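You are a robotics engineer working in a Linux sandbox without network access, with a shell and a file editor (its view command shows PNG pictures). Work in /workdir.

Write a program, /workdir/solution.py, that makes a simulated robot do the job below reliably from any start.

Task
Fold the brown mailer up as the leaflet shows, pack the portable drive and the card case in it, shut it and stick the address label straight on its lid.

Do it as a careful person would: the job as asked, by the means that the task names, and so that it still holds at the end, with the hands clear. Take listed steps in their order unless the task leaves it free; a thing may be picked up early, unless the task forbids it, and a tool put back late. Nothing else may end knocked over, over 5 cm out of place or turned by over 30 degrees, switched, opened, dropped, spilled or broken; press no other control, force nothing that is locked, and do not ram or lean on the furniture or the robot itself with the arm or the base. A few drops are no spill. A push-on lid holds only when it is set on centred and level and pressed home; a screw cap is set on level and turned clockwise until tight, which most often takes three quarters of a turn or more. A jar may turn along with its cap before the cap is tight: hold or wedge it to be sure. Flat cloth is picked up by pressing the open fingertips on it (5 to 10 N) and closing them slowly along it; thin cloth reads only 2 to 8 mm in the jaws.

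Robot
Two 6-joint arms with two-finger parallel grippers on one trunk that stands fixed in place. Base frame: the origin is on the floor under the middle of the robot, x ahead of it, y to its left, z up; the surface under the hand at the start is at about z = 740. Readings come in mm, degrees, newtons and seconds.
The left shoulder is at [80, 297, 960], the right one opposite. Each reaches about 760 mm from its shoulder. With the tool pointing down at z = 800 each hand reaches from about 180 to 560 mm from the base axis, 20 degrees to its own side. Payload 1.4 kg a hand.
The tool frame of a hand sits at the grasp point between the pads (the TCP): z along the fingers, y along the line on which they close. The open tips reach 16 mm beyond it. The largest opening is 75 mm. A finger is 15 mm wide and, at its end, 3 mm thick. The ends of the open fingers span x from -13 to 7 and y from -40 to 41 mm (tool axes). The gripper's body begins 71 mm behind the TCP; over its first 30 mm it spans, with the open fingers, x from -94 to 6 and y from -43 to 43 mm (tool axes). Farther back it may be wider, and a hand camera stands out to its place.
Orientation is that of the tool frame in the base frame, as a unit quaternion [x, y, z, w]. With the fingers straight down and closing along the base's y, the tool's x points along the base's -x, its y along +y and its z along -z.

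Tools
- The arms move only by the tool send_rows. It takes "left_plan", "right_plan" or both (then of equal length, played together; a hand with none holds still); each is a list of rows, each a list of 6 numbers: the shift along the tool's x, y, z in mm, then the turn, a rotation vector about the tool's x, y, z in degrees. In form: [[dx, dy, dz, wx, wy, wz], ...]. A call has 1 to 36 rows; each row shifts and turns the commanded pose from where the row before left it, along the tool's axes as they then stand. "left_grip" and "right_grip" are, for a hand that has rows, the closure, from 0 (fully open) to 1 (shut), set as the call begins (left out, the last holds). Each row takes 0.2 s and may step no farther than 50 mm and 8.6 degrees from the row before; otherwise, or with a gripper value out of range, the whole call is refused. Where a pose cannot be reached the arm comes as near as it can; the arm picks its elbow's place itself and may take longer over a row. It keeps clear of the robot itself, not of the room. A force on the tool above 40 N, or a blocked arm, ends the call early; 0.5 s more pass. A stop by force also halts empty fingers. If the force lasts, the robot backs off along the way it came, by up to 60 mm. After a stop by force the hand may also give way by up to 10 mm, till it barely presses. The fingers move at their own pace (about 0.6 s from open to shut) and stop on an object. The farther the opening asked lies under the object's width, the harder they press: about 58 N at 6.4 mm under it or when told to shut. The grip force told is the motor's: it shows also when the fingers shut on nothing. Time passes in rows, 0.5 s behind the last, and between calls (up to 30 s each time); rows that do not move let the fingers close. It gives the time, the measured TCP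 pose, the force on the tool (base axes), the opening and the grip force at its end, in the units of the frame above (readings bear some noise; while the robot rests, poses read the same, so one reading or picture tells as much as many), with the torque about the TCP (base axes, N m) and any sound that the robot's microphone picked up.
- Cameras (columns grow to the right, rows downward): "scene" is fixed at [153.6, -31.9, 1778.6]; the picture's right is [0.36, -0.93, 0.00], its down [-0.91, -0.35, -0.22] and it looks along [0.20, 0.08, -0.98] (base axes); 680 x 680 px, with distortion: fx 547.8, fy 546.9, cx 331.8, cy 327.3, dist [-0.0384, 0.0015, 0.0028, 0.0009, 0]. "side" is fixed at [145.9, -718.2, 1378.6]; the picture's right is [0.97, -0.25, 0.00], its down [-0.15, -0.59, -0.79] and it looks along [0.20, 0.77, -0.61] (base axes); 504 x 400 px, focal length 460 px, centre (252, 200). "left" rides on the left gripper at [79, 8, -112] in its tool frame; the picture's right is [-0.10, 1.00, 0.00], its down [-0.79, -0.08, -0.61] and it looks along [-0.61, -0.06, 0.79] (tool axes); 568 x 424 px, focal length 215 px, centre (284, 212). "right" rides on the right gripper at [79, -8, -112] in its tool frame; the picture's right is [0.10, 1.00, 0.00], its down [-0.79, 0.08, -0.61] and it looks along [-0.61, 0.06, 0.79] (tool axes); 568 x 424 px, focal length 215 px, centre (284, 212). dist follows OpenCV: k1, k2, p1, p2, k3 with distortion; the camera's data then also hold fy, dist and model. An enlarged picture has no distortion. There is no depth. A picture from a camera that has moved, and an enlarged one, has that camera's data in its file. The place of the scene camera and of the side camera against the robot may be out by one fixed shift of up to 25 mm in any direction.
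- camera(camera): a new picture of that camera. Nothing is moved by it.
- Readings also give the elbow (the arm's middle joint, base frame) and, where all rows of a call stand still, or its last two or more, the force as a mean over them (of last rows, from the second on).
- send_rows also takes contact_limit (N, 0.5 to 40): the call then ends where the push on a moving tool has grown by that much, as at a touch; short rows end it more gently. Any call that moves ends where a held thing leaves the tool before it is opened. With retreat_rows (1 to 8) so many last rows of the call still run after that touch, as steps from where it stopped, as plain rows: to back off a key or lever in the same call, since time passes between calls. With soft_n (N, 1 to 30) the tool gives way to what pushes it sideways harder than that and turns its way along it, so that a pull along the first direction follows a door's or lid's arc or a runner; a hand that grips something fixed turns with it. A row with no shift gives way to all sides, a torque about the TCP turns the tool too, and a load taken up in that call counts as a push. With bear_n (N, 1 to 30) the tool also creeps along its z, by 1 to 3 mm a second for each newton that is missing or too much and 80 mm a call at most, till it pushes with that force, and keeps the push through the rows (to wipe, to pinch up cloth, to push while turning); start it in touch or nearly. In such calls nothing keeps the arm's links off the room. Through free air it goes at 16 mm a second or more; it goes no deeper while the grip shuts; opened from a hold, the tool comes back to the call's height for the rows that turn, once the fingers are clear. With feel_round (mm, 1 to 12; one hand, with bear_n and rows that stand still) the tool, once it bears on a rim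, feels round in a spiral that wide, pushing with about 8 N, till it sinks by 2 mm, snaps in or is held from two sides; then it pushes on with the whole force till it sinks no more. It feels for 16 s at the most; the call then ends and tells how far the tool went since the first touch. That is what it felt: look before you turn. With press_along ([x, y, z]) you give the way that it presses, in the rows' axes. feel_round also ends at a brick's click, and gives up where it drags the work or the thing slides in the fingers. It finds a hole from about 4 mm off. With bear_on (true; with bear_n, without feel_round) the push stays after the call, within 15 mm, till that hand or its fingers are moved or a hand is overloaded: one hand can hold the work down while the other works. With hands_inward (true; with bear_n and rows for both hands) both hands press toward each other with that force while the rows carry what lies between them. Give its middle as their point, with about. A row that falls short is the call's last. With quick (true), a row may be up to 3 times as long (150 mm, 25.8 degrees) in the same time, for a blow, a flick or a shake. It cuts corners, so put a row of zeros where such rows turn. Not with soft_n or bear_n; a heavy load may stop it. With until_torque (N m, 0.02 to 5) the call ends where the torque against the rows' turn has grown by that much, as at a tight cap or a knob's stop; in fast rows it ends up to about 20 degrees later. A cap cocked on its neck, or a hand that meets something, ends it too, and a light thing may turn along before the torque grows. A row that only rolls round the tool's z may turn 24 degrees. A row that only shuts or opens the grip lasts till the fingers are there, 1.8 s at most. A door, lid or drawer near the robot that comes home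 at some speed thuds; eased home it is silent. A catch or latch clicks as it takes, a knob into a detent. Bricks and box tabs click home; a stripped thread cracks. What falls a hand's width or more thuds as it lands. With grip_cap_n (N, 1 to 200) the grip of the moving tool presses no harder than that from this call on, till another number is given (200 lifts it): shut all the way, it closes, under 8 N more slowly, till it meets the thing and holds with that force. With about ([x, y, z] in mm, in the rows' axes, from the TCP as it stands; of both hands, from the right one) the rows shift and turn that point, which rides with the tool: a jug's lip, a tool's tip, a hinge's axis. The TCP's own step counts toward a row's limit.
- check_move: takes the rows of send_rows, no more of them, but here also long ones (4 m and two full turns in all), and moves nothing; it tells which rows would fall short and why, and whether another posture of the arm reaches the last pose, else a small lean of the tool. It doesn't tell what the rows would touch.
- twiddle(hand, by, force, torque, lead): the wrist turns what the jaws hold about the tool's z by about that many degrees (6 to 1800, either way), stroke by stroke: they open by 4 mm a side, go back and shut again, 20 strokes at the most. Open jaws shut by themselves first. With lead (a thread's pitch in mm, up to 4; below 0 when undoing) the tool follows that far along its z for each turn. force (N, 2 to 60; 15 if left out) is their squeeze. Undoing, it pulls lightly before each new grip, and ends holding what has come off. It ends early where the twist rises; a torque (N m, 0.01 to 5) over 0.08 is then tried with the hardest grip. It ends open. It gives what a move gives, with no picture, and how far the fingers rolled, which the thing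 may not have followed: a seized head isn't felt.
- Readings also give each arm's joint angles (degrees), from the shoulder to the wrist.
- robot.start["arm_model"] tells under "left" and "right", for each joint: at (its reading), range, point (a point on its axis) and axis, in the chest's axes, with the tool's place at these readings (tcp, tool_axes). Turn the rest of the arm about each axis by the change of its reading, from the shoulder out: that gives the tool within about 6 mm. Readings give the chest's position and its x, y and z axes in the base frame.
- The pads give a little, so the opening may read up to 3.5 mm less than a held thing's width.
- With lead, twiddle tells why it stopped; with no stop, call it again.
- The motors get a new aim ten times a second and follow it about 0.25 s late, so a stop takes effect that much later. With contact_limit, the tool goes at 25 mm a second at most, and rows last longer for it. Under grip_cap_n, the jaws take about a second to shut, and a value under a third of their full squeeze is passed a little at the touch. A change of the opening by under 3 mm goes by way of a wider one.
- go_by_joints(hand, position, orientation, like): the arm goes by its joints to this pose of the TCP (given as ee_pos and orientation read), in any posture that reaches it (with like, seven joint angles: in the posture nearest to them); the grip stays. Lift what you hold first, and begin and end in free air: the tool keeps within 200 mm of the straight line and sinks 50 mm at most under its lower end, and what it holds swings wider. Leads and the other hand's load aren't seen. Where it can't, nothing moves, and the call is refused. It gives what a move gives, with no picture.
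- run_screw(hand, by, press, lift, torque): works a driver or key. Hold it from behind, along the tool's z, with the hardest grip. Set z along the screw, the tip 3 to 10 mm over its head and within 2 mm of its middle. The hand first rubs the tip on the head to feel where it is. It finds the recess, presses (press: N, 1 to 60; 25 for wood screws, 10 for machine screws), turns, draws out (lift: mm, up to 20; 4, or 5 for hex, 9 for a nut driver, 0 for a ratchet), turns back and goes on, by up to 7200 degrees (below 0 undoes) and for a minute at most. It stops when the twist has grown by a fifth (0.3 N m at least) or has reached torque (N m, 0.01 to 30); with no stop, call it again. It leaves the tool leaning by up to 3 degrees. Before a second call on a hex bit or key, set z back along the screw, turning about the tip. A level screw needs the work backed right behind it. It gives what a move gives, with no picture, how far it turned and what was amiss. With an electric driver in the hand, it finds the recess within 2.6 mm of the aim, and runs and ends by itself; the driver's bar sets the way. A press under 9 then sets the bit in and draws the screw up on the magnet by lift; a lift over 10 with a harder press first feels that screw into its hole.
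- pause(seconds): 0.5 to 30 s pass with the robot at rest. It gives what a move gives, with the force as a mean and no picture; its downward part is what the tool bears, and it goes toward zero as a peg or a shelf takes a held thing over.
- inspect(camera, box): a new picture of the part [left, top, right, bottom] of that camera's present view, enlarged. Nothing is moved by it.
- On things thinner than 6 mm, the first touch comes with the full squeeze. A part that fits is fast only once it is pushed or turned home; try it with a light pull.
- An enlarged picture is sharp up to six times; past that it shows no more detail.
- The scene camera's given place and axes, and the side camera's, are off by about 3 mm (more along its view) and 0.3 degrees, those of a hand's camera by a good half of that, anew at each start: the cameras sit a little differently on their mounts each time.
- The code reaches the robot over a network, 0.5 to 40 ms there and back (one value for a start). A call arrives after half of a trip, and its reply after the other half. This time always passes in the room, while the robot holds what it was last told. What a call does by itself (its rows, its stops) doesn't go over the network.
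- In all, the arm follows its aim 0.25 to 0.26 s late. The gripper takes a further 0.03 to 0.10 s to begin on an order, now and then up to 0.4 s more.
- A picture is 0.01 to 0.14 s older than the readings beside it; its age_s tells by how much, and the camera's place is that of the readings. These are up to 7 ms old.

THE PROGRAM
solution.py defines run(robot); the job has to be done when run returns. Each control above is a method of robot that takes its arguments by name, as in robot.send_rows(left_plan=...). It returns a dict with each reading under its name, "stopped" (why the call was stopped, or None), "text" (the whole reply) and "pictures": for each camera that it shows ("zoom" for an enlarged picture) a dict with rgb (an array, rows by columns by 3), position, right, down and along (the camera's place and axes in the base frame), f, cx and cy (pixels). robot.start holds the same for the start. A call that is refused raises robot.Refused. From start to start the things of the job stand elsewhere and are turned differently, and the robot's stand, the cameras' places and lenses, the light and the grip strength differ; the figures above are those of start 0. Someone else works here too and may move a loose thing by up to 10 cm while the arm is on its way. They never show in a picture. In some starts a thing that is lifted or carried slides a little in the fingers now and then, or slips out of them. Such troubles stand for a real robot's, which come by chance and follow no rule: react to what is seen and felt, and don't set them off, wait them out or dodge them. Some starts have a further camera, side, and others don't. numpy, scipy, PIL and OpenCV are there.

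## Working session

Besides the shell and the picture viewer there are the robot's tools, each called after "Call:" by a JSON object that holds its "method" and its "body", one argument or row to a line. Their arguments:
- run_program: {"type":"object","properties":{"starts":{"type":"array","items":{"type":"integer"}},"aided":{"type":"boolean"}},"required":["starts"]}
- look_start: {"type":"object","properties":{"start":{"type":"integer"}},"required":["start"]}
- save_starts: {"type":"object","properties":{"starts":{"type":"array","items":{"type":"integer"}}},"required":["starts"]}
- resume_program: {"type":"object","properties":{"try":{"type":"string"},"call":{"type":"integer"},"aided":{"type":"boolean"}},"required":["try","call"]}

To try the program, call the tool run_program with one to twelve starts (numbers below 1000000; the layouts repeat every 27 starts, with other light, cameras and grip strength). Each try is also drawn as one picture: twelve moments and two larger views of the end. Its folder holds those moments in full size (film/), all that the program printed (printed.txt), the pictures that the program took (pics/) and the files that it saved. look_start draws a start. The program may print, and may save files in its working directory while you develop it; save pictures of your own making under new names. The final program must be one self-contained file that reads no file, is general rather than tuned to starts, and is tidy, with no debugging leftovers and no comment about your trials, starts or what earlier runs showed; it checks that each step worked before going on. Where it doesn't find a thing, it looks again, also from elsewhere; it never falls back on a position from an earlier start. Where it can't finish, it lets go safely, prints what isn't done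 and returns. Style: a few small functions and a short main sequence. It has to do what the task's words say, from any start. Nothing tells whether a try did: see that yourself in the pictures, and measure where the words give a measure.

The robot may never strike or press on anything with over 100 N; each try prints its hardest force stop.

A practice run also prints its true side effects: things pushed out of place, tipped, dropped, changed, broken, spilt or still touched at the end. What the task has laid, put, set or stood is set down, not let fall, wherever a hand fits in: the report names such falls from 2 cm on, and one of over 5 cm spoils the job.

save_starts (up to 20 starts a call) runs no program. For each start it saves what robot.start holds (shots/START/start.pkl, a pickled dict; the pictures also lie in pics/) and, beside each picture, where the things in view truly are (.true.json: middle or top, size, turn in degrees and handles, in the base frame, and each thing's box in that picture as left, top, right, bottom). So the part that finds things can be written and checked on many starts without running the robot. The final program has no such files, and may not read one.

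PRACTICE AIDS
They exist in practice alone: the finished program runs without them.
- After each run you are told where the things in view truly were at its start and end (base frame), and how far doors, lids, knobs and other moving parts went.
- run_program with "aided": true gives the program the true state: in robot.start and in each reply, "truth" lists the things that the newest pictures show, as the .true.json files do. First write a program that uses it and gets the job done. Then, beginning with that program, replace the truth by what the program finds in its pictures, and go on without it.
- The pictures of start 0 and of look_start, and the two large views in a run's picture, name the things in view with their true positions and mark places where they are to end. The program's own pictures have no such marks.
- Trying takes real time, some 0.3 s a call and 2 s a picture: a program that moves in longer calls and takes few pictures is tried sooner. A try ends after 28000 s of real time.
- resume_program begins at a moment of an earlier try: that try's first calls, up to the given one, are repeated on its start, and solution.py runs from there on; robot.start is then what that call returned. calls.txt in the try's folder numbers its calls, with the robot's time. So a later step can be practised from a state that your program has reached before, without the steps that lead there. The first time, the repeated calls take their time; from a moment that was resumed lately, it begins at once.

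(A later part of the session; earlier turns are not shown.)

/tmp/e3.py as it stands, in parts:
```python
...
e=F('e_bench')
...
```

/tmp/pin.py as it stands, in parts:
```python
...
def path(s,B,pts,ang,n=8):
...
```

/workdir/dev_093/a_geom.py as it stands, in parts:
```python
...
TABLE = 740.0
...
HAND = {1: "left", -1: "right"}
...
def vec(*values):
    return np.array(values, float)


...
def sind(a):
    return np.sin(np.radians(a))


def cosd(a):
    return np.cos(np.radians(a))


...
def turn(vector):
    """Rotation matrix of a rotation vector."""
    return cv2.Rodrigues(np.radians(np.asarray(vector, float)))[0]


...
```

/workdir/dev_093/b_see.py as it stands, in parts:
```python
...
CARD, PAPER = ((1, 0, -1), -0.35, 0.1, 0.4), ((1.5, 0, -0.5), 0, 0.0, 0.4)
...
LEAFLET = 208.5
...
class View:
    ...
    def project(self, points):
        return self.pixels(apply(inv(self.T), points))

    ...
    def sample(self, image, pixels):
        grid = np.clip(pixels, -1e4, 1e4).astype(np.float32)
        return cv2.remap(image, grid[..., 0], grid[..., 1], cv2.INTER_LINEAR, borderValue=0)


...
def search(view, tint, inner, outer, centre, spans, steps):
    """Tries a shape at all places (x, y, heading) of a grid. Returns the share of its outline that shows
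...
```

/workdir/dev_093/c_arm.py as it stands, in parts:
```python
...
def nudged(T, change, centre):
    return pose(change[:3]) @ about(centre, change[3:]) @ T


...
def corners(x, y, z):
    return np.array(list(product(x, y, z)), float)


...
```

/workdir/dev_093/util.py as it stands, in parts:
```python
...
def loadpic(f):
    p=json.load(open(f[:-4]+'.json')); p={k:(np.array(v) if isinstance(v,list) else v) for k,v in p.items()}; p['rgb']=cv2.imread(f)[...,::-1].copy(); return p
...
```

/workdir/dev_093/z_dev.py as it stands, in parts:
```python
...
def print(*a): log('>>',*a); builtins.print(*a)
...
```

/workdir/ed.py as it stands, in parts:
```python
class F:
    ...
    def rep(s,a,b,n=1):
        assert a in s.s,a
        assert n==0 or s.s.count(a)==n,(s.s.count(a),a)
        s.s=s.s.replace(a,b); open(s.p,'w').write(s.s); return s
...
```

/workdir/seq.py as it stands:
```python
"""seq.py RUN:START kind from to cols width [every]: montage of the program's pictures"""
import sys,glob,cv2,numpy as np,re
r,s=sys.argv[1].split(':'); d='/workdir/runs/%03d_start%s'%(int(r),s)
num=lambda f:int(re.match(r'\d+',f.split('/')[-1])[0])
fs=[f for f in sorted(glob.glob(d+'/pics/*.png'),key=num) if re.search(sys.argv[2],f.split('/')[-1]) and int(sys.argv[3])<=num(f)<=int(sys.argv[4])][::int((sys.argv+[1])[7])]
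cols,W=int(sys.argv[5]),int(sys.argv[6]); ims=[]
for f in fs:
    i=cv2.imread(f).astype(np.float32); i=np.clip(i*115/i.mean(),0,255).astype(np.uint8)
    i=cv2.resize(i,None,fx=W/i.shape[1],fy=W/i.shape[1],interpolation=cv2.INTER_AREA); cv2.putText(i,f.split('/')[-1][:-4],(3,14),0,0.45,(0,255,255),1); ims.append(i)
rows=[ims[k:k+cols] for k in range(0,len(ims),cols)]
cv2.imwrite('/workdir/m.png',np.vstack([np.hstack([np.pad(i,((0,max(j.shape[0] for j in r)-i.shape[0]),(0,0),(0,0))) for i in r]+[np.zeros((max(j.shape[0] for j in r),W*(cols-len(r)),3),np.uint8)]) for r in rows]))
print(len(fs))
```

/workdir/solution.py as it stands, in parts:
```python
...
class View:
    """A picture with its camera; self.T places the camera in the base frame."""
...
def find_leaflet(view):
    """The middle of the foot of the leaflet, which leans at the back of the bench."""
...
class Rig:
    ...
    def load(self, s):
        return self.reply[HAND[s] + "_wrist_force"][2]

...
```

View /workdir/m.png

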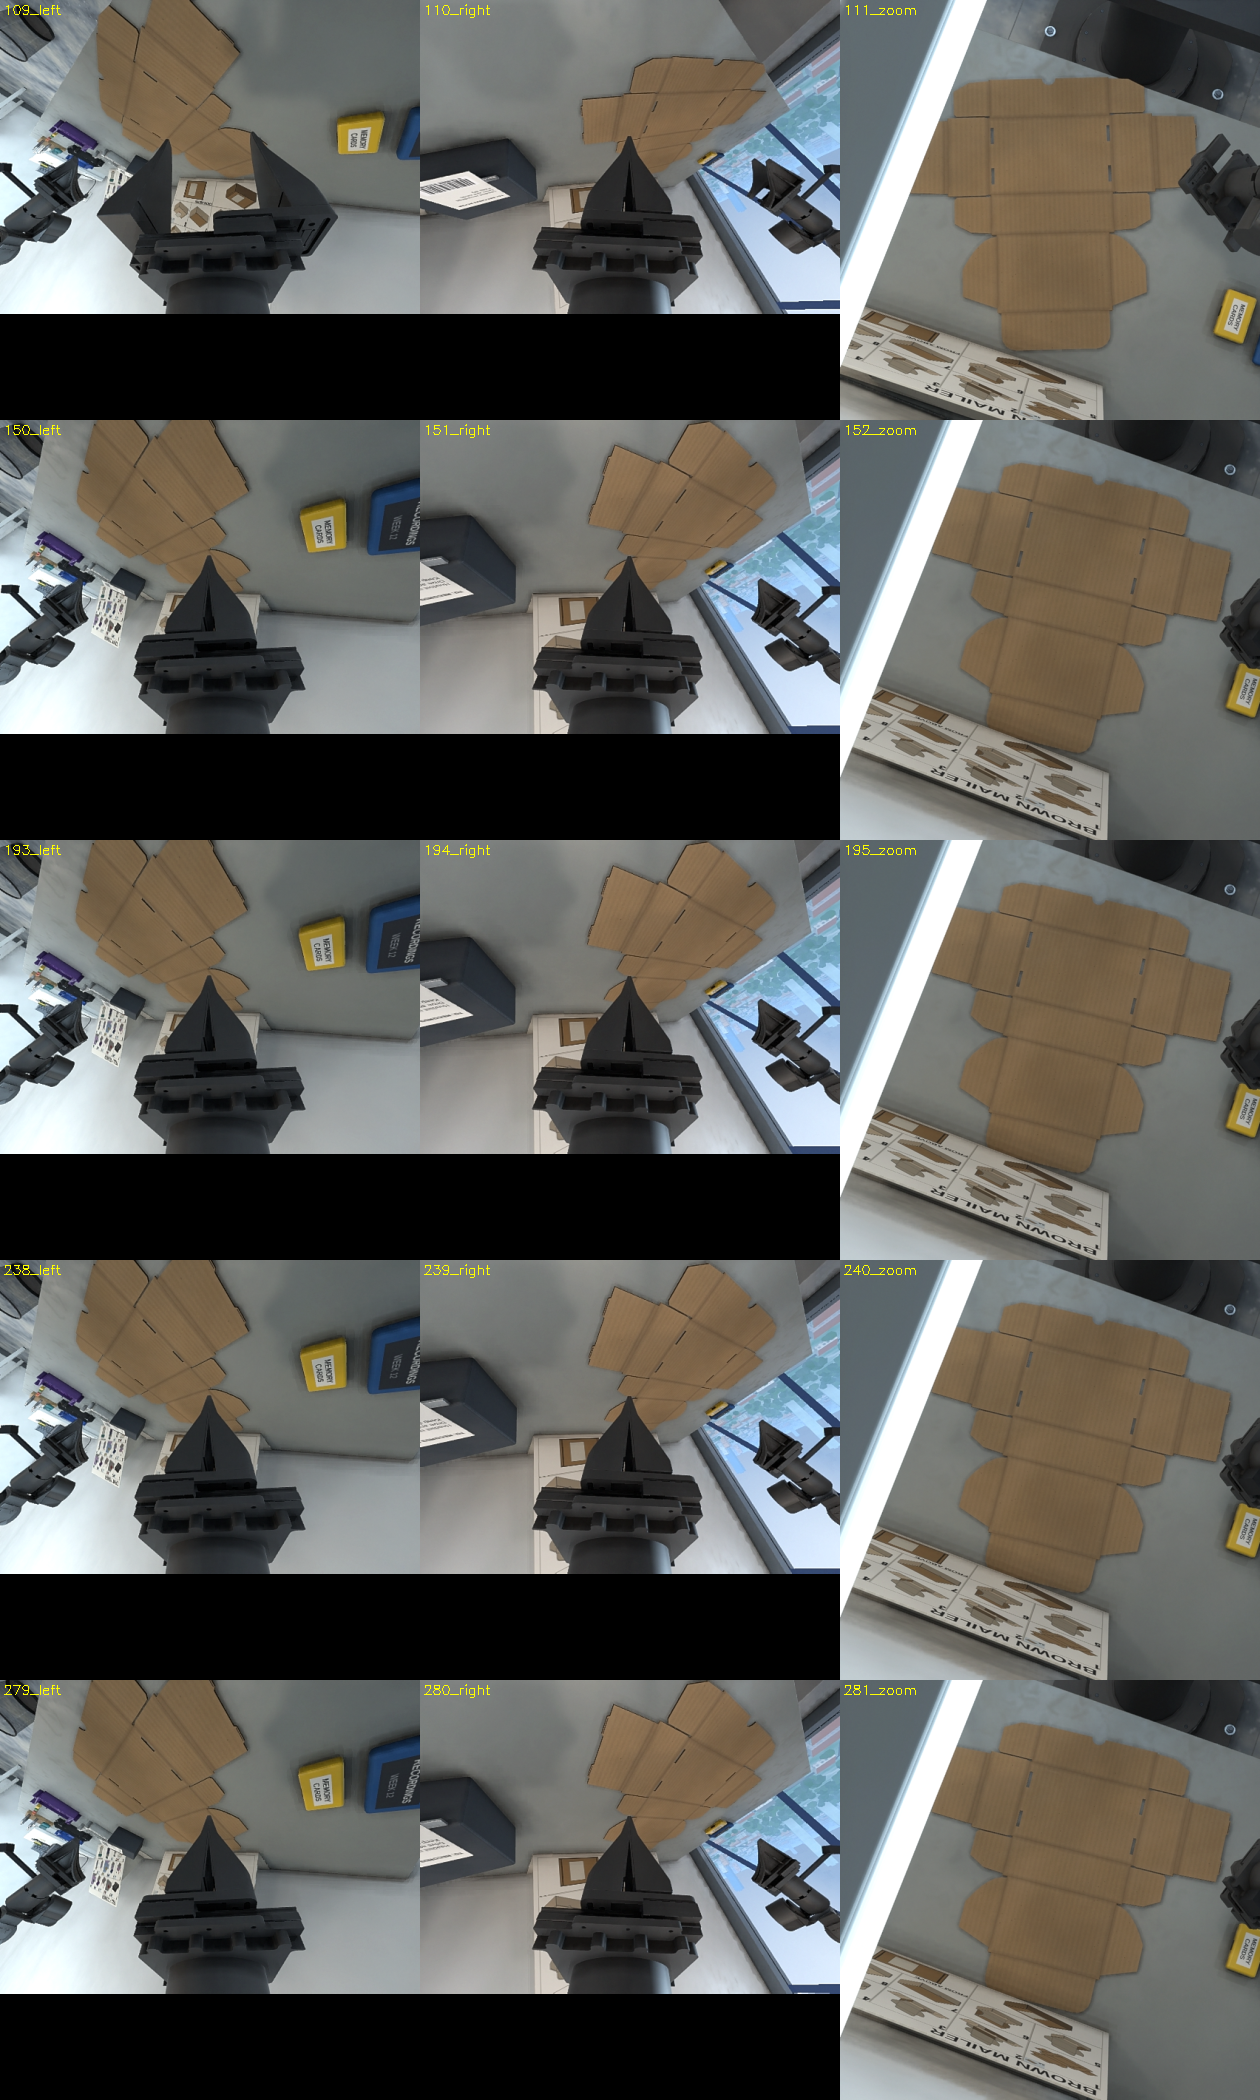

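```bash
cd /workdir && cat dev/b_see.py; cat runs/093_start227/pics/040_scene.json | head -c 700; cat dev/util.py | head -40
```

```text
# ---------------------------------------------------------------- pictures

# A tint: the weights of the logarithms of red, green and blue, the least value of that sum that counts,
# and a faint and a clear contrast in it.
CARD, PAPER = ((1, 0, -1), -0.35, 0.1, 0.4), ((1.5, 0, -0.5), 0, 0.0, 0.4)
THINGS = {"drive": ((89, 52, 2, 15), ((-1, 0, 1), 0, 0.2, 0.65)),
          "card case": ((69, 44, 2, 14), ((-0.7, 1.7, -1), 0, 0.2, 0.55)),
          "label": ((90, 70, 75, 75), ((0, 0.5, 0.5), 0, 0.3, 1.1))}
LEAFLET = 208.5
SLOTS, PACKING_LEANS = {"drive": (4, -28), "card case": (4, 35)}, (-28, -36)


class View:
    """A picture with its camera; self.T places the camera in the base frame."""

    def __init__(self, picture):
        self.rgb = picture["rgb"]
        axes = np.stack([picture["right"], picture["down"], picture["along"]], 1)
        self.T = pose(picture["position"], Rotation.from_matrix(axes).as_matrix())
        self.f = vec(picture["f"], picture.get("fy", picture["f"]))
        self.centre = vec(picture["cx"], picture["cy"]) - 0.5
        self.dist = picture.get("dist", np.zeros(5))
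        self.log = np.log(cv2.GaussianBlur(self.rgb.astype(np.float32), (0, 0), 0.7) + 6)
        self.warmth, self.light = self.log[..., 0] - self.log[..., 2], self.log[..., :2].mean(-1)
        self.clear = np.ones(self.rgb.shape[:2], np.float32)

    def pixels(self, seen):
        """Pixels of points given in the camera's own frame."""
        x, y = (seen[..., i] / np.maximum(seen[..., 2], 1.0) for i in (0, 1))
        k1, k2, p1, p2, k3 = self.dist
        r = np.minimum(x * x + y * y, 2.0)
        gain = 1 + k1 * r + k2 * r ** 2 + k3 * r ** 3
        bent = [x * gain + 2 * p1 * x * y + p2 * (r + 2 * x * x), y * gain + p1 * (r + 2 * y * y) + 2 * p2 * x * y]
        return np.stack(bent, -1) * self.f + self.centre

    def project(self, points):
        return self.pixels(apply(inv(self.T), points))

    def hide(self, parts, margin):
        """Marks the pixels that these convex parts cover as not to be trusted."""
        for part in parts:
            seen = apply(inv(self.T), part)
            if (seen[:, 2] > 20).sum() > 2:
                hull = cv2.convexHull(np.clip(self.pixels(seen[seen[:, 2] > 20]), -5e3, 5e3).astype(np.int32))
                cv2.fillConvexPoly(self.clear, hull, 0)
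                cv2.polylines(self.clear, [hull], True, 0, 2 * margin)

    def sample(self, image, pixels):
        grid = np.clip(pixels, -1e4, 1e4).astype(np.float32)
        return cv2.remap(image, grid[..., 0], grid[..., 1], cv2.INTER_LINEAR, borderValue=0)


def outline_points(poses, eye, cuts=False):
    """The points of the mailer's outline as seen from the eye: their panels, places when flat and outward directions.
    With cuts, the points of the raised cut edges that face the eye instead."""
    owners, points, outward, cut = RIM
    rays = unit(points - np.array([apply(inv(poses[name]), eye) for name in PANELS])[owners])
    across = np.cross(rays, np.cross(Z, outward))
    shown = np.linalg.norm(across, axis=1) > 0.5
    across = unit(across) * np.where(np.sum(across * outward, 1) < 0, -1, 1)[:, None]
    edge = points + HALF * np.sign(across[:, 2:]) * Z * (not cuts)
    if cuts:
        shown &= cut & (np.sum(rays * outward, 1) < -0.55) & (on_panels(poses, owners, edge)[:, 2] > 8)
    for out, before, card in [(0, 1, False)] if cuts else [(1, np.inf, False), (4, np.inf, False), (-4, np.inf, True)]:
        shown[shown] = covered(poses, eye, on_panels(poses, owners[shown], (edge + out * across)[shown]), before) == card
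    return owners[shown], edge[shown], across[shown]


def place_parts(parts, poses, offset=0.0):
    owners, edge, across = parts
    return on_panels(poses, owners, edge + offset * across)


def find_edges(view, at, normal, span):
    """Along each normal: how far off the step from card to no card lies, and whether there is one."""
    steps = np.arange(-span - 2, span + 2.01, 0.5)
    line = at[:, None] + steps[:, None] * normal[:, None]
    profile = view.sample(view.warmth, line)
    drop = profile[:, :-8] - profile[:, 8:]
    drop[(drop > 1.3)] = 0
    best = np.argmax(drop * (1 - 0.3 * np.abs(steps[4:-4]) / span), 1)
    rows = np.arange(len(at))[:, None]
    window = profile[rows, best[:, None] + np.arange(9)]
    slope = np.maximum(window[:, :-1] - window[:, 1:], 0) ** 2 + 1e-12
    shift = steps[best] + 0.25 + 0.5 * (slope @ np.arange(8)) / slope.sum(1)
    visible = view.sample(view.clear, line).min(1) > 0.99
    return shift, visible & (drop[rows[:, 0], best] > 0.2), visible


def find_cuts(view, at, normal, span):
    """Along each normal: how far off a cut edge lies, as a dark line or the zigzag of its flutes, and whether there is one."""
    steps = np.arange(-span - 3, span + 3.01, 0.5)
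    line = at[:, None] + steps[:, None] * normal[:, None]
    along = normal[:, None, ::-1] * (1, -1)
    light = np.array([view.sample(view.light, line + side * along) for side in np.arange(-3.5, 4)])
    dark, rough = (profile[:, 6:-6] - np.maximum(profile[:, :-12], profile[:, 12:])
                   for profile in (-light.mean(0), np.abs(np.diff(light, 2, axis=0)).mean(0)))
    ridge = np.maximum(dark, 0) + 6 * rough
    best = np.argmax(ridge * (1 - 0.3 * np.abs(steps[6:-6]) / span), 1)
    visible = view.sample(view.clear, line).min(1) > 0.99
    return steps[6:-6][best], visible & (ridge[np.arange(len(at)), best] > 0.12), visible


def match_outline(views, places, poses, span):
    """Seeks the mailer's edges within this many pixels of where they should be; places are its poses in the cameras.
    Returns the matches and how many points were sought."""
    matches, sought = [], 0
    for (i, view), finder in product(enumerate(views), (find_edges, find_cuts)):
        parts = outline_points(poses, inv(places[i])[:3, 3], finder is find_cuts)
        if len(parts[0]):
            at, beside = (view.pixels(apply(places[i], place_parts(parts, poses, out))) for out in (0, 1))
            normal = unit(beside - at)
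            shift, good, visible = finder(view, at, normal, span)
            matches.append((i, parts, good, normal, np.sum(at * normal, 1) + shift))
            sought += visible.sum()
    return matches, max(sought, 20)


def evidence_of(found, sought):
    return found - 1.5 * (sought - found)


def rough_evidence(views, places, poses):
    matches, sought = match_outline(views, places, poses, 3)
    return evidence_of(sum(match[2].sum() for match in matches), sought)


def fit_outline(views, model, prior, spans, start):
    """Fits model(x) -> (the mailer's pose in each camera, its panels' poses) to the outline; x has mean 0 and this prior.
    Returns the evidence for the fit, the share of the outline that was found, x and its covariance."""
    x, firmness = np.array(start, float), np.linalg.inv(prior)
    for span in spans:
        matches, sought = match_outline(views, *model(x), span)

        def misses(y):
            places, poses = model(y)
            return np.concatenate([(np.sum(views[i].pixels(apply(places[i], place_parts(parts, poses))) * normal, 1) - aim)[good]
                                   for i, parts, good, normal, aim in matches] + [[]])

        miss = misses(x)
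        J = np.stack([(misses(x + 0.1 * d) - miss) / 0.1 for d in np.eye(len(x))], 1)
        step = np.zeros(len(x))
        for scale in (span / 2, span / 3, span / 4, span / 4):
            weight = 0.5 / (1 + ((miss + J @ step) / scale) ** 2) ** 2
            information = J.T @ (weight[:, None] * J) + firmness
            step = -np.linalg.solve(information, J.T @ (weight * miss) + firmness @ x)
        x = x + step
    found = np.sum(np.abs(miss + J @ step) < 1.2)
    return evidence_of(found, sought), found / sought, x, np.linalg.inv(information)


def search(view, tint, inner, outer, centre, spans, steps):
    """Tries a shape at all places (x, y, heading) of a grid. Returns the share of its outline that shows
    its colour at the inner points and not at the outer ones, and the place where that share is greatest."""
    weights, least, faint, clear = tint
    image = np.maximum(view.log @ np.float32(weights), np.float32(least))
    xs, ys, headings = (c + np.arange(-(span // step), span // step + 1) * step
                        for c, span, step in zip(centre, spans, steps))
    places, found = corners(xs, ys, [TABLE]), []
    for heading in headings:
        a, b = (view.project(places[:, None] + points @ turn(Z * heading).T) for points in (inner, outer))
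        trust = view.sample(view.clear, a) * view.sample(view.clear, b)
        contrast = np.clip((view.sample(image, a) - view.sample(image, b) - faint) / (clear - faint), -0.3, 1.3)
        share = np.sum(trust * np.tanh(1.5 * contrast), 1) / np.maximum(trust.sum(1), 0.6 * len(inner))
        found.append((share.max(), (*places[share.argmax(), :2], heading)))
    return max(found)


def find_mailer(view, place, angles, spans):
    poses = folded(angles)
    for margin, steps in ((11, (12, 12, 4)), (5, (4, 4, 1.5))):
        parts = outline_points(poses, apply(inv(on_table(*place)), view.T[:3, 3]))
        if len(parts[0]) < 3:
            return 0.0, place
        inner, outer = (place_parts(parts, poses, offset)[::3] for offset in (-margin, margin))
        share, place = search(view, CARD, inner, outer, place, spans, steps)
        spans = np.multiply(steps, 1.5)
    return share, vec(*place)


def find_blank(view, angles):
    return find_mailer(view, (350, 0, 0), angles, (180, 250, 48))


def block_outline(size, eye, margin):
    """Points just inside and just outside the outline of a block (length, width, bottom, top) seen from the eye."""
    inner, outer = [], []
    for axis, sign, along in product((0, 1), (1, -1), np.linspace(-0.36, 0.36, 7)):
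        out, edge = np.eye(3)[axis] * sign, np.eye(3)[1 - axis] * along * size[1 - axis]
        edge = edge + out * size[axis] / 2 + Z * (size[2] if eye @ out > size[axis] / 2 else size[3])
        inner.append(edge - min(margin, 4) * out)
        outer.append(edge + margin * out)
    return np.array(inner), np.array(outer)


def find_block(view, thing, place, spans, lift=0.0):
    size, tint = THINGS[thing]
    size = np.add(size, (0, 0, lift, lift))
    stages = ((9, (6, 6, 12), [1]), (4, (2, 2, 3), [1]), (2.5, (0.7, 0.7, 1), (0.92, 0.96, 1, 1.04)))
    for margin, steps, scales in stages:
        eye = apply(inv(on_table(*place)), view.T[:3, 3])
        flat = size if margin < 9 else (*size[:2], np.mean(size[2:]), np.mean(size[2:]))
        blur = 2 * np.linalg.norm(eye) / view.f[0]
        outlines = [block_outline(np.multiply(flat, (scale, scale, 1, 1)), eye, max(margin, blur)) for scale in scales]
        share, place = max(search(view, tint, *outline, place, spans, steps) for outline in outlines)
        spans = np.multiply(steps, 2)
    return share, vec(*place)


def find_leaflet(view):
    """The middle of the foot of the leaflet, which leans at the back of the bench."""
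    up = vec(sind(14), 0, cosd(14))
    edge = [(y * Y, up) for y in np.linspace(-200, 200, 24)]
    edge += [(LEAFLET * s * Y + h * up, -s * Y) for s in HAND for h in np.linspace(10, 200, 12)]
    edge, inward = np.array(edge).transpose(1, 0, 2)
    return search(view, PAPER, edge + 5 * inward, edge - 5 * inward, (700, -100, 0), (170, 190, 0), (3, 3, 1))
{"position": [683.7, 2.9, 2154.8], "right": [-0.3453, 0.9385, 0.0], "down": [0.9219, 0.3391, -0.1874], "along": [-0.1759, -0.0647, -0.9823], "f": 762.7, "cx": 331.8, "cy": 327.3, "fy": 761.4, "dist": [-0.0384, 0.0015, 0.0028, 0.0009, 0], "model": "radial", "age_s": 0.098}import json,glob,pickle,sys,os
np.set_printoptions(precision=1, suppress=True, linewidth=200)
def loadpic(f):
    p=json.load(open(f[:-4]+'.json')); p={k:(np.array(v) if isinstance(v,list) else v) for k,v in p.items()}; p['rgb']=cv2.imread(f)[...,::-1].copy(); return p
def true_box(things):
    seen={t['name']:t for t in things}
    m=seen['brown mailer']; a=m['yaw']+90; A=[];B=[]
    return on_table(*m['centre'][:2],a)
def shot_truth(s):
    th=[]
    for f in glob.glob(f'/workdir/shots/{s}/pics/*.true.json'): th+=json.load(open(f))['things']
    seen={t['name']:t for t in th}
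    C={'back wall':(93.2,0),'front wall':(-92.7,0),'lid':(184.5,0)}
    for s_,n in ((1,'left '),(-1,'right ')):
        C.update({n+'back ear':(91.7,122.5*s_),n+'front ear':(-91.7,122.5*s_),n+'inner wall':(0,199.1*s_),n+'outer wall':(0,130*s_),n+'wall top':(0,164.9*s_),n+'lid wing':(185.8,110.2*s_)})
    A=[(0,0)];B=[seen['brown mailer']['centre'][:2]]
    for k,v in C.items():
        if 'brown mailer '+k in seen: A.append(v);B.append(seen['brown mailer '+k]['centre'][:2])
    A=np.array(A,float);B=np.array(B);a=A-A.mean(0);b=B-B.mean(0)
    h=np.degrees(np.arctan2(np.sum(a[:,0]*b[:,1]-a[:,1]*b[:,0]),np.sum(a*b)))
    c=B.mean(0)-turn(Z*h)[:2,:2]@A.mean(0)
    return on_table(*c,h),seen
def draw(view,T,angles,im=None,col=(0,255,0),scale=1):
    im=cv2.resize(view.rgb[...,::-1].copy(),None,fx=scale,fy=scale,interpolation=cv2.INTER_CUBIC) if im is None else im
    poses=folded(angles)
    for n,p in PANELS.items():
        q=(view.pixels(apply(T@poses[n],p[3]))+.5)*scale-.5
        cv2.polylines(im,[(np.clip(q,-5000,5000)*16).astype(np.int32)],True,col,1,cv2.LINE_AA,4)
    return im
def tile(ims,cols,out='/workdir/m.png'):
    h=max(i.shape[0] for i in ims); w=max(i.shape[1] for i in ims)
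    M=np.zeros(((len(ims)+cols-1)//cols*h,cols*w,3),np.uint8)
    for k,i in enumerate(ims): M[k//cols*h:k//cols*h+i.shape[0],k%cols*w:k%cols*w+i.shape[1]]=i
    cv2.imwrite(out,M)
```

View /workdir/runs/093_start227/pics/040_scene.png

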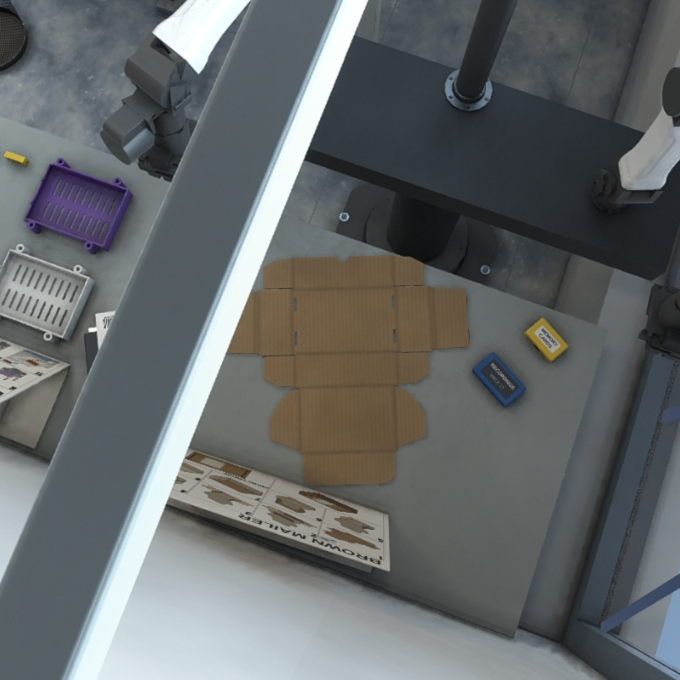

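```bash
cd /workdir && cat > /tmp/lf.py <<'E'
import sys,re; exec(open('/workdir/solution.py').read()); exec(open('/workdir/dev/util.py').read())
LEAF=pickle.load(open('/workdir/leaf.pkl','rb'))
print(LEAF[11])
for f in ('040_scene','000_scene','002_scene','042_scene'):
    v=View(loadpic(f'/workdir/runs/093_start227/pics/{f}.png')); print(f,find_leaflet(v))
for d in sorted(glob.glob('/workdir/runs/09[0-3]_start*')):
    st=int(d.split('start')[-1]); fs=sorted(glob.glob(d+'/pics/0[3-5]?_scene.png'))
    if not fs: print(d,'none'); continue
    v=View(loadpic(fs[0])); sh,p=find_leaflet(v); print(d[-12:],st%27,fs[0][-13:],'%.2f'%sh,np.array(p),LEAF[st%27])
E
python3 /tmp/lf.py
```

```text
(np.float32(0.81371176), 694, -92)
040_scene (np.float32(0.5595779), (np.float64(850.0), np.float64(-76.0), np.int64(0)))
000_scene (np.float32(0.5612011), (np.float64(850.0), np.float64(-76.0), np.int64(0)))
002_scene (np.float32(0.5618361), (np.float64(850.0), np.float64(-76.0), np.int64(0)))
042_scene (np.float32(0.56162924), (np.float64(850.0), np.float64(-76.0), np.int64(0)))
090_start111 3 040_scene.png 0.83 [ 733. -139.    0.] (np.float32(0.8884814), 712, -146)
090_start112 4 040_scene.png 0.55 [688. -64.   0.] (np.float32(0.7144589), 660, -76)
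090_start113 5 040_scene.png 0.58 [ 637. -160.    0.] (np.float32(0.68394727), 628, -152)
090_start116 8 040_scene.png 0.69 [742. -67.   0.] (np.float32(0.9142185), 734, -78)
090_start117 9 040_scene.png 0.72 [745.  32.   0.] (np.float32(0.88828784), 722, 2)
090_start120 12 040_scene.png 0.65 [ 760. -133.    0.] (np.float32(0.5300202), 734, -126)
090_start121 13 040_scene.png 0.84 [ 670. -121.    0.] (np.float32(0.93957543), 666, -140)
090_start124 16 040_scene.png 0.78 [706. -49.   0.] (np.float32(0.915703), 686, -28)
090_start125 17 040_scene.png 0.59 [ 688. -115.    0.] (np.float32(0.8409038), 656, -132)
090_start128 20 040_scene.png 0.78 [796. -16.   0.] (np.float32(0.93052846), 786, -16)
090_start129 21 040_scene.png 0.84 [745. -73.   0.] (np.float32(0.6963875), 728, -96)
090_start130 22 040_scene.png 0.77 [ 640. -118.    0.] (np.float32(0.8780798), 616, -130)
091_start136 1 040_scene.png 0.66 [688. -49.   0.] (np.float32(0.8464607), 690, -58)
091_start137 2 040_scene.png 0.67 [739.  17.   0.] (np.float32(0.85113764), 730, -8)
091_start142 7 040_scene.png 0.81 [583. -64.   0.] (np.float32(0.87738127), 580, -90)
091_start149 14 040_scene.png 0.71 [ 775. -136.    0.] (np.float32(0.88767165), 776, -138)
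091_start151 16 040_scene.png 0.73 [688. -31.   0.] (np.float32(0.915703), 686, -28)
091_start158 23 040_scene.png 0.77 [ 709. -124.    0.] (np.float32(0.9116783), 672, -146)
091_start159 24 040_scene.png 0.68 [ 595. -190.    0.] (np.float32(0.32727477), 582, -188)
091_start160 25 040_scene.png 0.80 [ 628. -142.    0.] (np.float32(0.45723274), 624, -144)
091_start161 26 040_scene.png 0.75 [ 652. -139.    0.] (np.float32(0.8899566), 620, -124)
091_start185 23 040_scene.png 0.80 [ 682. -118.    0.] (np.float32(0.9116783), 672, -146)
091_start186 24 040_scene.png 0.57 [ 586. -139.    0.] (np.float32(0.32727477), 582, -188)
091_start188 26 040_scene.png 0.67 [ 622. -127.    0.] (np.float32(0.8899566), 620, -124)
092_start189 0 040_scene.png 0.82 [628. -22.   0.] (np.float32(0.9904828), 600, -28)
092_start191 2 040_scene.png 0.62 [730.  20.   0.] (np.float32(0.85113764), 730, -8)
092_start194 5 040_scene.png 0.57 [ 634. -151.    0.] (np.float32(0.68394727), 628, -152)
092_start195 6 040_scene.png 0.71 [628. -91.   0.] (np.float32(0.7635644), 602, -86)
092_start196 7 040_scene.png 0.73 [592. -73.   0.] (np.float32(0.87738127), 580, -90)
092_start205 16 040_scene.png 0.77 [676. -31.   0.] (np.float32(0.915703), 686, -28)
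092_start207 18 040_scene.png 0.52 [ 643. -106.    0.] (np.float32(0.69929576), 614, -96)
092_start211 22 040_scene.png 0.74 [ 649. -103.    0.] (np.float32(0.8780798), 616, -130)
092_start212 23 040_scene.png 0.73 [ 691. -133.    0.] (np.float32(0.9116783), 672, -146)
092_start213 24 040_scene.png 0.50 [ 589. -181.    0.] (np.float32(0.32727477), 582, -188)
092_start214 25 040_scene.png 0.76 [ 658. -136.    0.] (np.float32(0.45723274), 624, -144)
092_start215 26 040_scene.png 0.85 [ 652. -127.    0.] (np.float32(0.8899566), 620, -124)
093_start217 1 040_scene.png 0.76 [691. -49.   0.] (np.float32(0.8464607), 690, -58)
093_start219 3 040_scene.png 0.76 [ 739. -136.    0.] (np.float32(0.8884814), 712, -146)
093_start220 4 040_scene.png 0.63 [709. -64.   0.] (np.float32(0.7144589), 660, -76)
093_start222 6 040_scene.png 0.73 [640. -73.   0.] (np.float32(0.7635644), 602, -86)
093_start223 7 040_scene.png 0.84 [598. -76.   0.] (np.float32(0.87738127), 580, -90)
093_start224 8 040_scene.png 0.63 [721. -73.   0.] (np.float32(0.9142185), 734, -78)
093_start227 11 040_scene.png 0.56 [850. -76.   0.] (np.float32(0.81371176), 694, -92)
093_start230 14 040_scene.png 0.69 [ 796. -133.    0.] (np.float32(0.88767165), 776, -138)
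093_start233 17 040_scene.png 0.60 [ 673. -124.    0.] (np.float32(0.8409038), 656, -132)
093_start236 20 040_scene.png 0.75 [784.  -7.   0.] (np.float32(0.93052846), 786, -16)
093_start239 23 040_scene.png 0.73 [ 691. -151.    0.] (np.float32(0.9116783), 672, -146)
093_start240 24 040_scene.png 0.62 [ 574. -169.    0.] (np.float32(0.32727477), 582, -188)
```

```bash
cd /workdir && python3 seq.py 093:227 'left|right' 1 50 4 400; ls runs/092_start213/look*.pkl | head -14
```

```text
12
runs/092_start213/look0006.pkl
runs/092_start213/look0009.pkl
runs/092_start213/look0012.pkl
runs/092_start213/look0015.pkl
runs/092_start213/look0019.pkl
runs/092_start213/look0022.pkl
runs/092_start213/look0025.pkl
runs/092_start213/look0028.pkl
runs/092_start213/look0032.pkl
runs/092_start213/look0093.pkl
runs/092_start213/look0123.pkl
runs/092_start213/look0130.pkl
runs/092_start213/look0156.pkl
runs/092_start213/look0165.pkl
```

View /workdir/m.png

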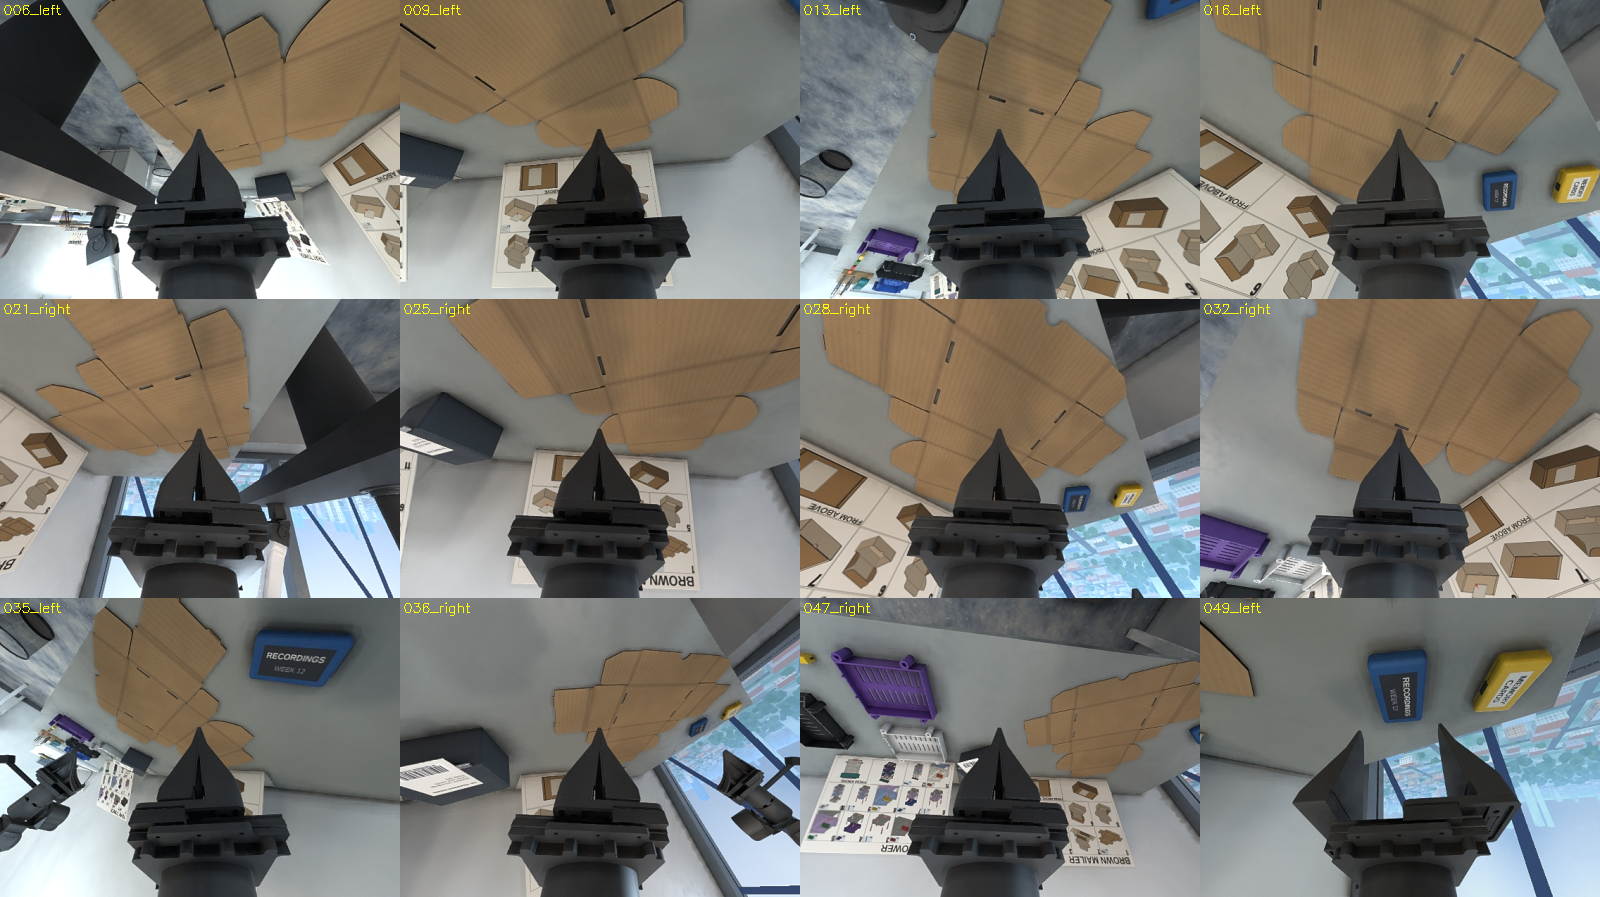

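```bash
cd /workdir && cat dev/refit.py; cat > /tmp/lf2.py <<'E'
import sys,re,time; exec(open('/workdir/final_093.py').read()); exec(open('/workdir/dev/util.py').read())
TRUE={}
for d in sorted(glob.glob('/workdir/runs/0[789]*_start*')):
    st=int(d.split('start')[-1]); cks=sorted(glob.glob(d+'/ck_job*.pkl'))
    if not cks: continue
    k=pickle.load(open(cks[-1],'rb')); t=k.get('truth',{}).get('leaflet')
    if t: TRUE[st%27]=(round(t['centre'][0]-38),t['centre'][1],t['yaw'])
    if d[-12:-9] in('091','092'): print(d[-12:],st%27,k['places'].get('leaflet'),TRUE.get(st%27))
for f in glob.glob('/workdir/shots/*/pics/*.true.json'):
    for t in json.load(open(f))['things']:
        if t['name']=='leaflet': TRUE[int(f.split('/')[3])%27]=(round(t['centre'][0]-38),t['centre'][1],t['yaw'])
print(sorted(TRUE.items())); pickle.dump(TRUE,open('/tmp/leaftrue.pkl','wb'))
E
python3 /tmp/lf2.py
```

```text
"""refit.py RUN[:START] [pattern]: repeats the saved looks with the present code"""
import glob,sys,time
for f in sorted(glob.glob('/workdir/dev/[a-h]_*.py'))+['/workdir/dev/util.py']: exec(open(f).read())
src=open('/workdir/dev/z_dev.py').read(); exec(src[src.index('def nm('):src.index('def caller')]); exec(src[src.index('def overlay'):src.index('def state')])
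def load(f):
    d=pickle.load(open(f,'rb')); rig=Rig.__new__(Rig); rig.__dict__.update(pickle.loads(d['before'])); views=[]
    for w in d['views']:
        rgb=cv2.imdecode(w['rgb'],1); v=View(dict(rgb=rgb,right=X,down=Y,along=Z,position=Z,f=1,cx=0,cy=0)); v.__dict__.update({k:x for k,x in w.items() if k not in ('rgb','clear')})
        v.clear=np.unpackbits(w['clear'])[:rgb.shape[0]*rgb.shape[1]].reshape(rgb.shape[:2]).astype(np.float32); views.append(v)
    it=iter(views); rig.view=lambda *a,**k:next(it); return d,rig,views
if __name__=='__main__':
    run,st=(sys.argv[1].split(':')+['*'])[:2]; pat=sys.argv[2].split(',') if len(sys.argv)>2 else ['*']; out=[]
    for f in sorted(sum([glob.glob('/workdir/runs/%03d_start%s/look%s.pkl'%(int(run),st,p)) for p in pat],[])):
        d,rig,views=load(f)
        if os.environ.get('SEE') and len(views)<3: continue
        t=time.time(); ok=rig.look([v.camera for v in views],*d['a'],**d['kw']); m=d['m']
        bad=['%s=%.0f(%.0f)'%(nm(k),a,rig.angles[k]) for k,a in d['ta'].items() if abs(a-rig.angles[k])>float(os.environ.get('TOL',2.5))]
        if bad or not ok or rig.share<.7 or not os.environ.get('Q'): print(f.split('/')[-2][9:],f[-8:-4],d['caller'][-14:],'q%.2f'%rig.share,'%.1fs'%(time.time()-t),' '.join(bad))
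        if os.environ.get('PIC'): out+=[overlay(rig,v) for v in views]
    if out: tile([cv2.resize(i,None,fx=568/i.shape[1],fy=568/i.shape[1]) for i in out],3)
091_start136 1 [688. -52.   0.] None
091_start137 2 [739.  11.   0.] None
091_start142 7 [586. -82.   0.] (600, -78.0, -90.0)
091_start149 14 [ 781. -130.    0.] None
091_start151 16 [685. -28.   0.] (699, -30.0, -90.0)
091_start158 23 [ 685. -133.    0.] None
091_start159 24 [ 583. -181.    0.] (598, -178.0, -91.0)
091_start160 25 [ 631. -139.    0.] (644, -138.0, -90.0)
091_start161 26 [ 634. -127.    0.] (649, -128.0, -91.0)
091_start185 23 [ 685. -133.    0.] (701, -132.0, -90.0)
091_start186 24 [ 589. -157.    0.] (598, -178.0, -91.0)
091_start188 26 [ 634. -127.    0.] (649, -128.0, -91.0)
092_start189 0 [634. -28.   0.] (649, -30.0, -90.0)
092_start191 2 [739.  11.   0.] None
092_start194 5 [ 637. -148.    0.] (643, -144.0, -93.0)
092_start195 6 [628. -76.   0.] (643, -77.0, -89.0)
092_start196 7 [586. -79.   0.] (600, -78.0, -90.0)
092_start205 16 [685. -31.   0.] (699, -30.0, -90.0)
092_start207 18 [637. -88.   0.] (646, -87.0, -92.0)
092_start211 22 [ 640. -112.    0.] (653, -113.0, -89.0)
092_start212 23 [ 685. -133.    0.] (701, -132.0, -90.0)
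092_start213 24 [ 577. -160.    0.] (599, -178.0, -92.0)
092_start214 25 [ 631. -136.    0.] (644, -138.0, -90.0)
092_start215 26 [ 637. -124.    0.] (649, -128.0, -91.0)
[(0, (649, -30.0, -90.0)), (4, (698, -65.0, -88.0)), (5, (643, -144.0, -93.0)), (6, (643, -77.0, -89.0)), (7, (600, -78.0, -90.0)), (8, (749, -80.0, -90.0)), (12, (749, -132.0, -88.0)), (13, (699, -130.0, -90.0)), (15, (696, -37.0, -92.0)), (16, (699, -30.0, -90.0)), (17, (696, -129.0, -88.0)), (18, (646, -87.0, -92.0)), (19, (699, -80.0, -90.0)), (22, (653, -113.0, -89.0)), (23, (701, -132.0, -90.0)), (24, (599, -178.0, -92.0)), (25, (644, -138.0, -90.0)), (26, (649, -128.0, -91.0))]
```

```bash
cd /workdir && cat > /tmp/e.py <<'E'
from ed import F
f=F('b_see')
f.span("def search(view,","def find_mailer",'''def search(views, tint, inner, outer, centre, spans, steps, needed=0.6):
    """Tries a shape at all places (x, y, heading) of a grid. Returns the share of its outline that shows
    its colour at the inner points and not at the outer ones, and the place where that share is greatest.
    Where less than the needed part of the outline is in view, the share is less for it."""
    weights, least, faint, clear = tint
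    images = [np.maximum(view.log @ np.float32(weights), np.float32(least)) for view in views]
    xs, ys, headings = (c + np.arange(-(span // step), span // step + 1) * step
                        for c, span, step in zip(centre, spans, steps))
    places, found = corners(xs, ys, [TABLE]), []
    for heading in headings:
        shown = seen = 0
        for view, image in zip(views, images):
            a, b = (view.project(places[:, None] + points @ turn(Z * heading).T) for points in (inner, outer))
            trust = view.sample(view.clear, a) * view.sample(view.clear, b)
            contrast = np.clip((view.sample(image, a) - view.sample(image, b) - faint) / (clear - faint), -0.3, 1.3)
            shown, seen = shown + np.sum(trust * np.tanh(1.5 * contrast), 1), seen + trust.sum(1)
        share = shown / np.maximum(seen, needed * len(inner) * len(views))
        found.append((share.max(), (*places[share.argmax(), :2], heading)))
    return max(found)


''')
f.rep("search(view, CARD,","search([view], CARD,")
f.rep("max(search(view, tint, *outline","max(search([view], tint, *outline")
f.span("def find_leaflet(view)",None,'''def find_leaflet(views):
    """The middle of the foot of the leaflet, which leans at the back of the bench."""
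    up, place, spans = vec(sind(14), 0, cosd(14)), (700, -100, 0), (170, 190, 0)
    edge = [(y * Y, up) for y in np.linspace(-200, 200, 24)]
    edge += [(LEAFLET * s * Y + h * up, -s * Y) for s in HAND for h in np.geomspace(12, 200, 10)]
    edge, inward = np.array(edge).transpose(1, 0, 2)
    for margin, steps in ((9, (6, 6, 1)), (4, (2, 2, 1))):
        share, place = search(views, PAPER, edge + margin * inward, edge - margin * inward, place, spans, steps, 0.3)
        spans = (12, 12, 4)
    return share, place
''')
E
python3 -c "import sys; sys.path.insert(0,'.'); exec(open('/tmp/e.py').read())"; cat > /tmp/lf3.py <<'E'
__name__='x'; exec(open('/workdir/dev/refit.py').read())
TRUE=pickle.load(open('/tmp/leaftrue.pkl','rb'))
def second(views,place):
    up=vec(sind(14),0,cosd(14)); edge = [(y * Y, up) for y in np.linspace(-200, 200, 24)]
    edge += [(LEAFLET * s * Y + h * up, -s * Y) for s in HAND for h in np.geomspace(12, 200, 10)]
    edge, inward = np.array(edge).transpose(1, 0, 2); r=lambda c,sp: search(views,PAPER,edge+9*inward,edge-9*inward,c,sp,(6,6,1),0.3)
    x,y=place[:2]; out=[r((x,y,0),(12,12,0))[0]]
    out.append(max(r(((530+x-35)/2,-100,0),(max((x-35-530)/2,0),190,0))[0],r(((870+x+35)/2,-100,0),((870-x-35)/2,190,0))[0]))
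    out.append(max(r((x,y-110,0),(20,70,0))[0],r((x,y+110,0),(20,70,0))[0]))
    return np.array(out)*100
for d in sorted(glob.glob('/workdir/runs/09[12]_start*'))[int(sys.argv[1])::2]:
    st=int(d.split('start')[-1]); k=pickle.load(open(d+'/ck_job1.pkl','rb')); fs=sorted(glob.glob(d+'/look00[0-3]?.pkl'))[:9]; views=[]
    for f in fs[:8]: views+=load(f)[2][:1]
    sc=load(fs[8])[2][2]
    for v in views+[sc]: v.T=nudged(v.read,v.effects@k['mean'],v.pivot)
    t=time.time(); sh,p=find_leaflet(views); T=TRUE.get(st%27)
    print(d[-12:],st%27,'%.2f'%sh,np.array(p),'old',k['places']['leaflet'][:2],'true',T and (T[0]-14,T[1],T[2]+90),second(views,p),'%.1fs'%(time.time()-t),flush=True)
E
(python3 /tmp/lf3.py 0 > /tmp/a0.txt 2>&1 & python3 /tmp/lf3.py 1 > /tmp/a1.txt 2>&1; wait); cat /tmp/a0.txt /tmp/a1.txt
```

```text
091_start136 1 0.75 [694. -46.   0.] old [688. -52.] true None [72.7 27.5 58.7] 0.4s
091_start142 7 0.78 [588. -80.   1.] old [586. -82.] true (586, -78.0, 0.0) [80.6 26.3 63.8] 0.4s
091_start151 16 0.75 [696. -24.   0.] old [685. -28.] true (685, -30.0, 0.0) [75.7 27.6 59.4] 0.4s
091_start159 24 0.77 [ 586. -176.   -1.] old [ 583. -181.] true (585, -178.0, -2.0) [74.7 30.2 57.8] 0.4s
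091_start161 26 0.79 [ 638. -122.    0.] old [ 634. -127.] true (635, -128.0, -1.0) [78.6 31.  59.2] 0.4s
091_start186 24 0.71 [ 594. -174.   -2.] old [ 589. -157.] true (585, -178.0, -2.0) [68.2 28.2 56. ] 0.4s
092_start189 0 0.81 [636. -26.  -1.] old [634. -28.] true (635, -30.0, 0.0) [84.5 26.4 62.7] 0.4s
092_start194 5 0.74 [ 636. -138.   -3.] old [ 637. -148.] true (629, -144.0, -3.0) [65.2 27.1 51.3] 0.4s
092_start196 7 0.79 [590. -78.   1.] old [586. -79.] true (586, -78.0, 0.0) [75.8 26.9 58.7] 0.4s
092_start207 18 0.74 [636. -80.  -2.] old [637. -88.] true (632, -87.0, -2.0) [74.4 29.8 59.8] 0.4s
092_start212 23 0.76 [ 690. -128.    0.] old [ 685. -133.] true (687, -132.0, 0.0) [76.1 30.6 56.9] 0.4s
092_start214 25 0.75 [ 636. -132.    0.] old [ 631. -136.] true (630, -138.0, 0.0) [79.3 27.7 57.6] 0.4s
091_start137 2 0.79 [740.   8.   1.] old [739.  11.] true None [82.6 27.  60.2] 0.4s
091_start149 14 0.79 [ 780. -132.    1.] old [ 781. -130.] true None [79.7 25.2 52.8] 0.4s
091_start158 23 0.80 [ 690. -128.    1.] old [ 685. -133.] true (687, -132.0, 0.0) [80.2 32.  56.1] 0.4s
091_start160 25 0.77 [ 632. -138.   -1.] old [ 631. -139.] true (630, -138.0, 0.0) [83.7 30.1 62.6] 0.4s
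091_start185 23 0.80 [ 688. -134.    1.] old [ 685. -133.] true (687, -132.0, 0.0) [82.2 33.9 60.4] 0.4s
091_start188 26 0.77 [ 640. -122.    0.] old [ 634. -127.] true (635, -128.0, -1.0) [68.1 31.1 52.7] 0.4s
092_start191 2 0.76 [744.  16.   2.] old [739.  11.] true None [78.2 27.3 57. ] 0.4s
092_start195 6 0.78 [632. -72.   1.] old [628. -76.] true (629, -77.0, 1.0) [79.6 25.5 60.2] 0.4s
092_start205 16 0.77 [690. -26.   1.] old [685. -31.] true (685, -30.0, 0.0) [76.3 27.2 56.7] 0.4s
092_start211 22 0.77 [ 644. -110.    2.] old [ 640. -112.] true (639, -113.0, 1.0) [79.6 28.2 62.7] 0.4s
092_start213 24 0.73 [ 592. -174.    0.] old [ 577. -160.] true (585, -178.0, -2.0) [68.1 31.6 53.3] 0.4s
092_start215 26 0.77 [ 640. -122.    0.] old [ 637. -124.] true (635, -128.0, -1.0) [77.7 30.5 60.5] 0.5s
```

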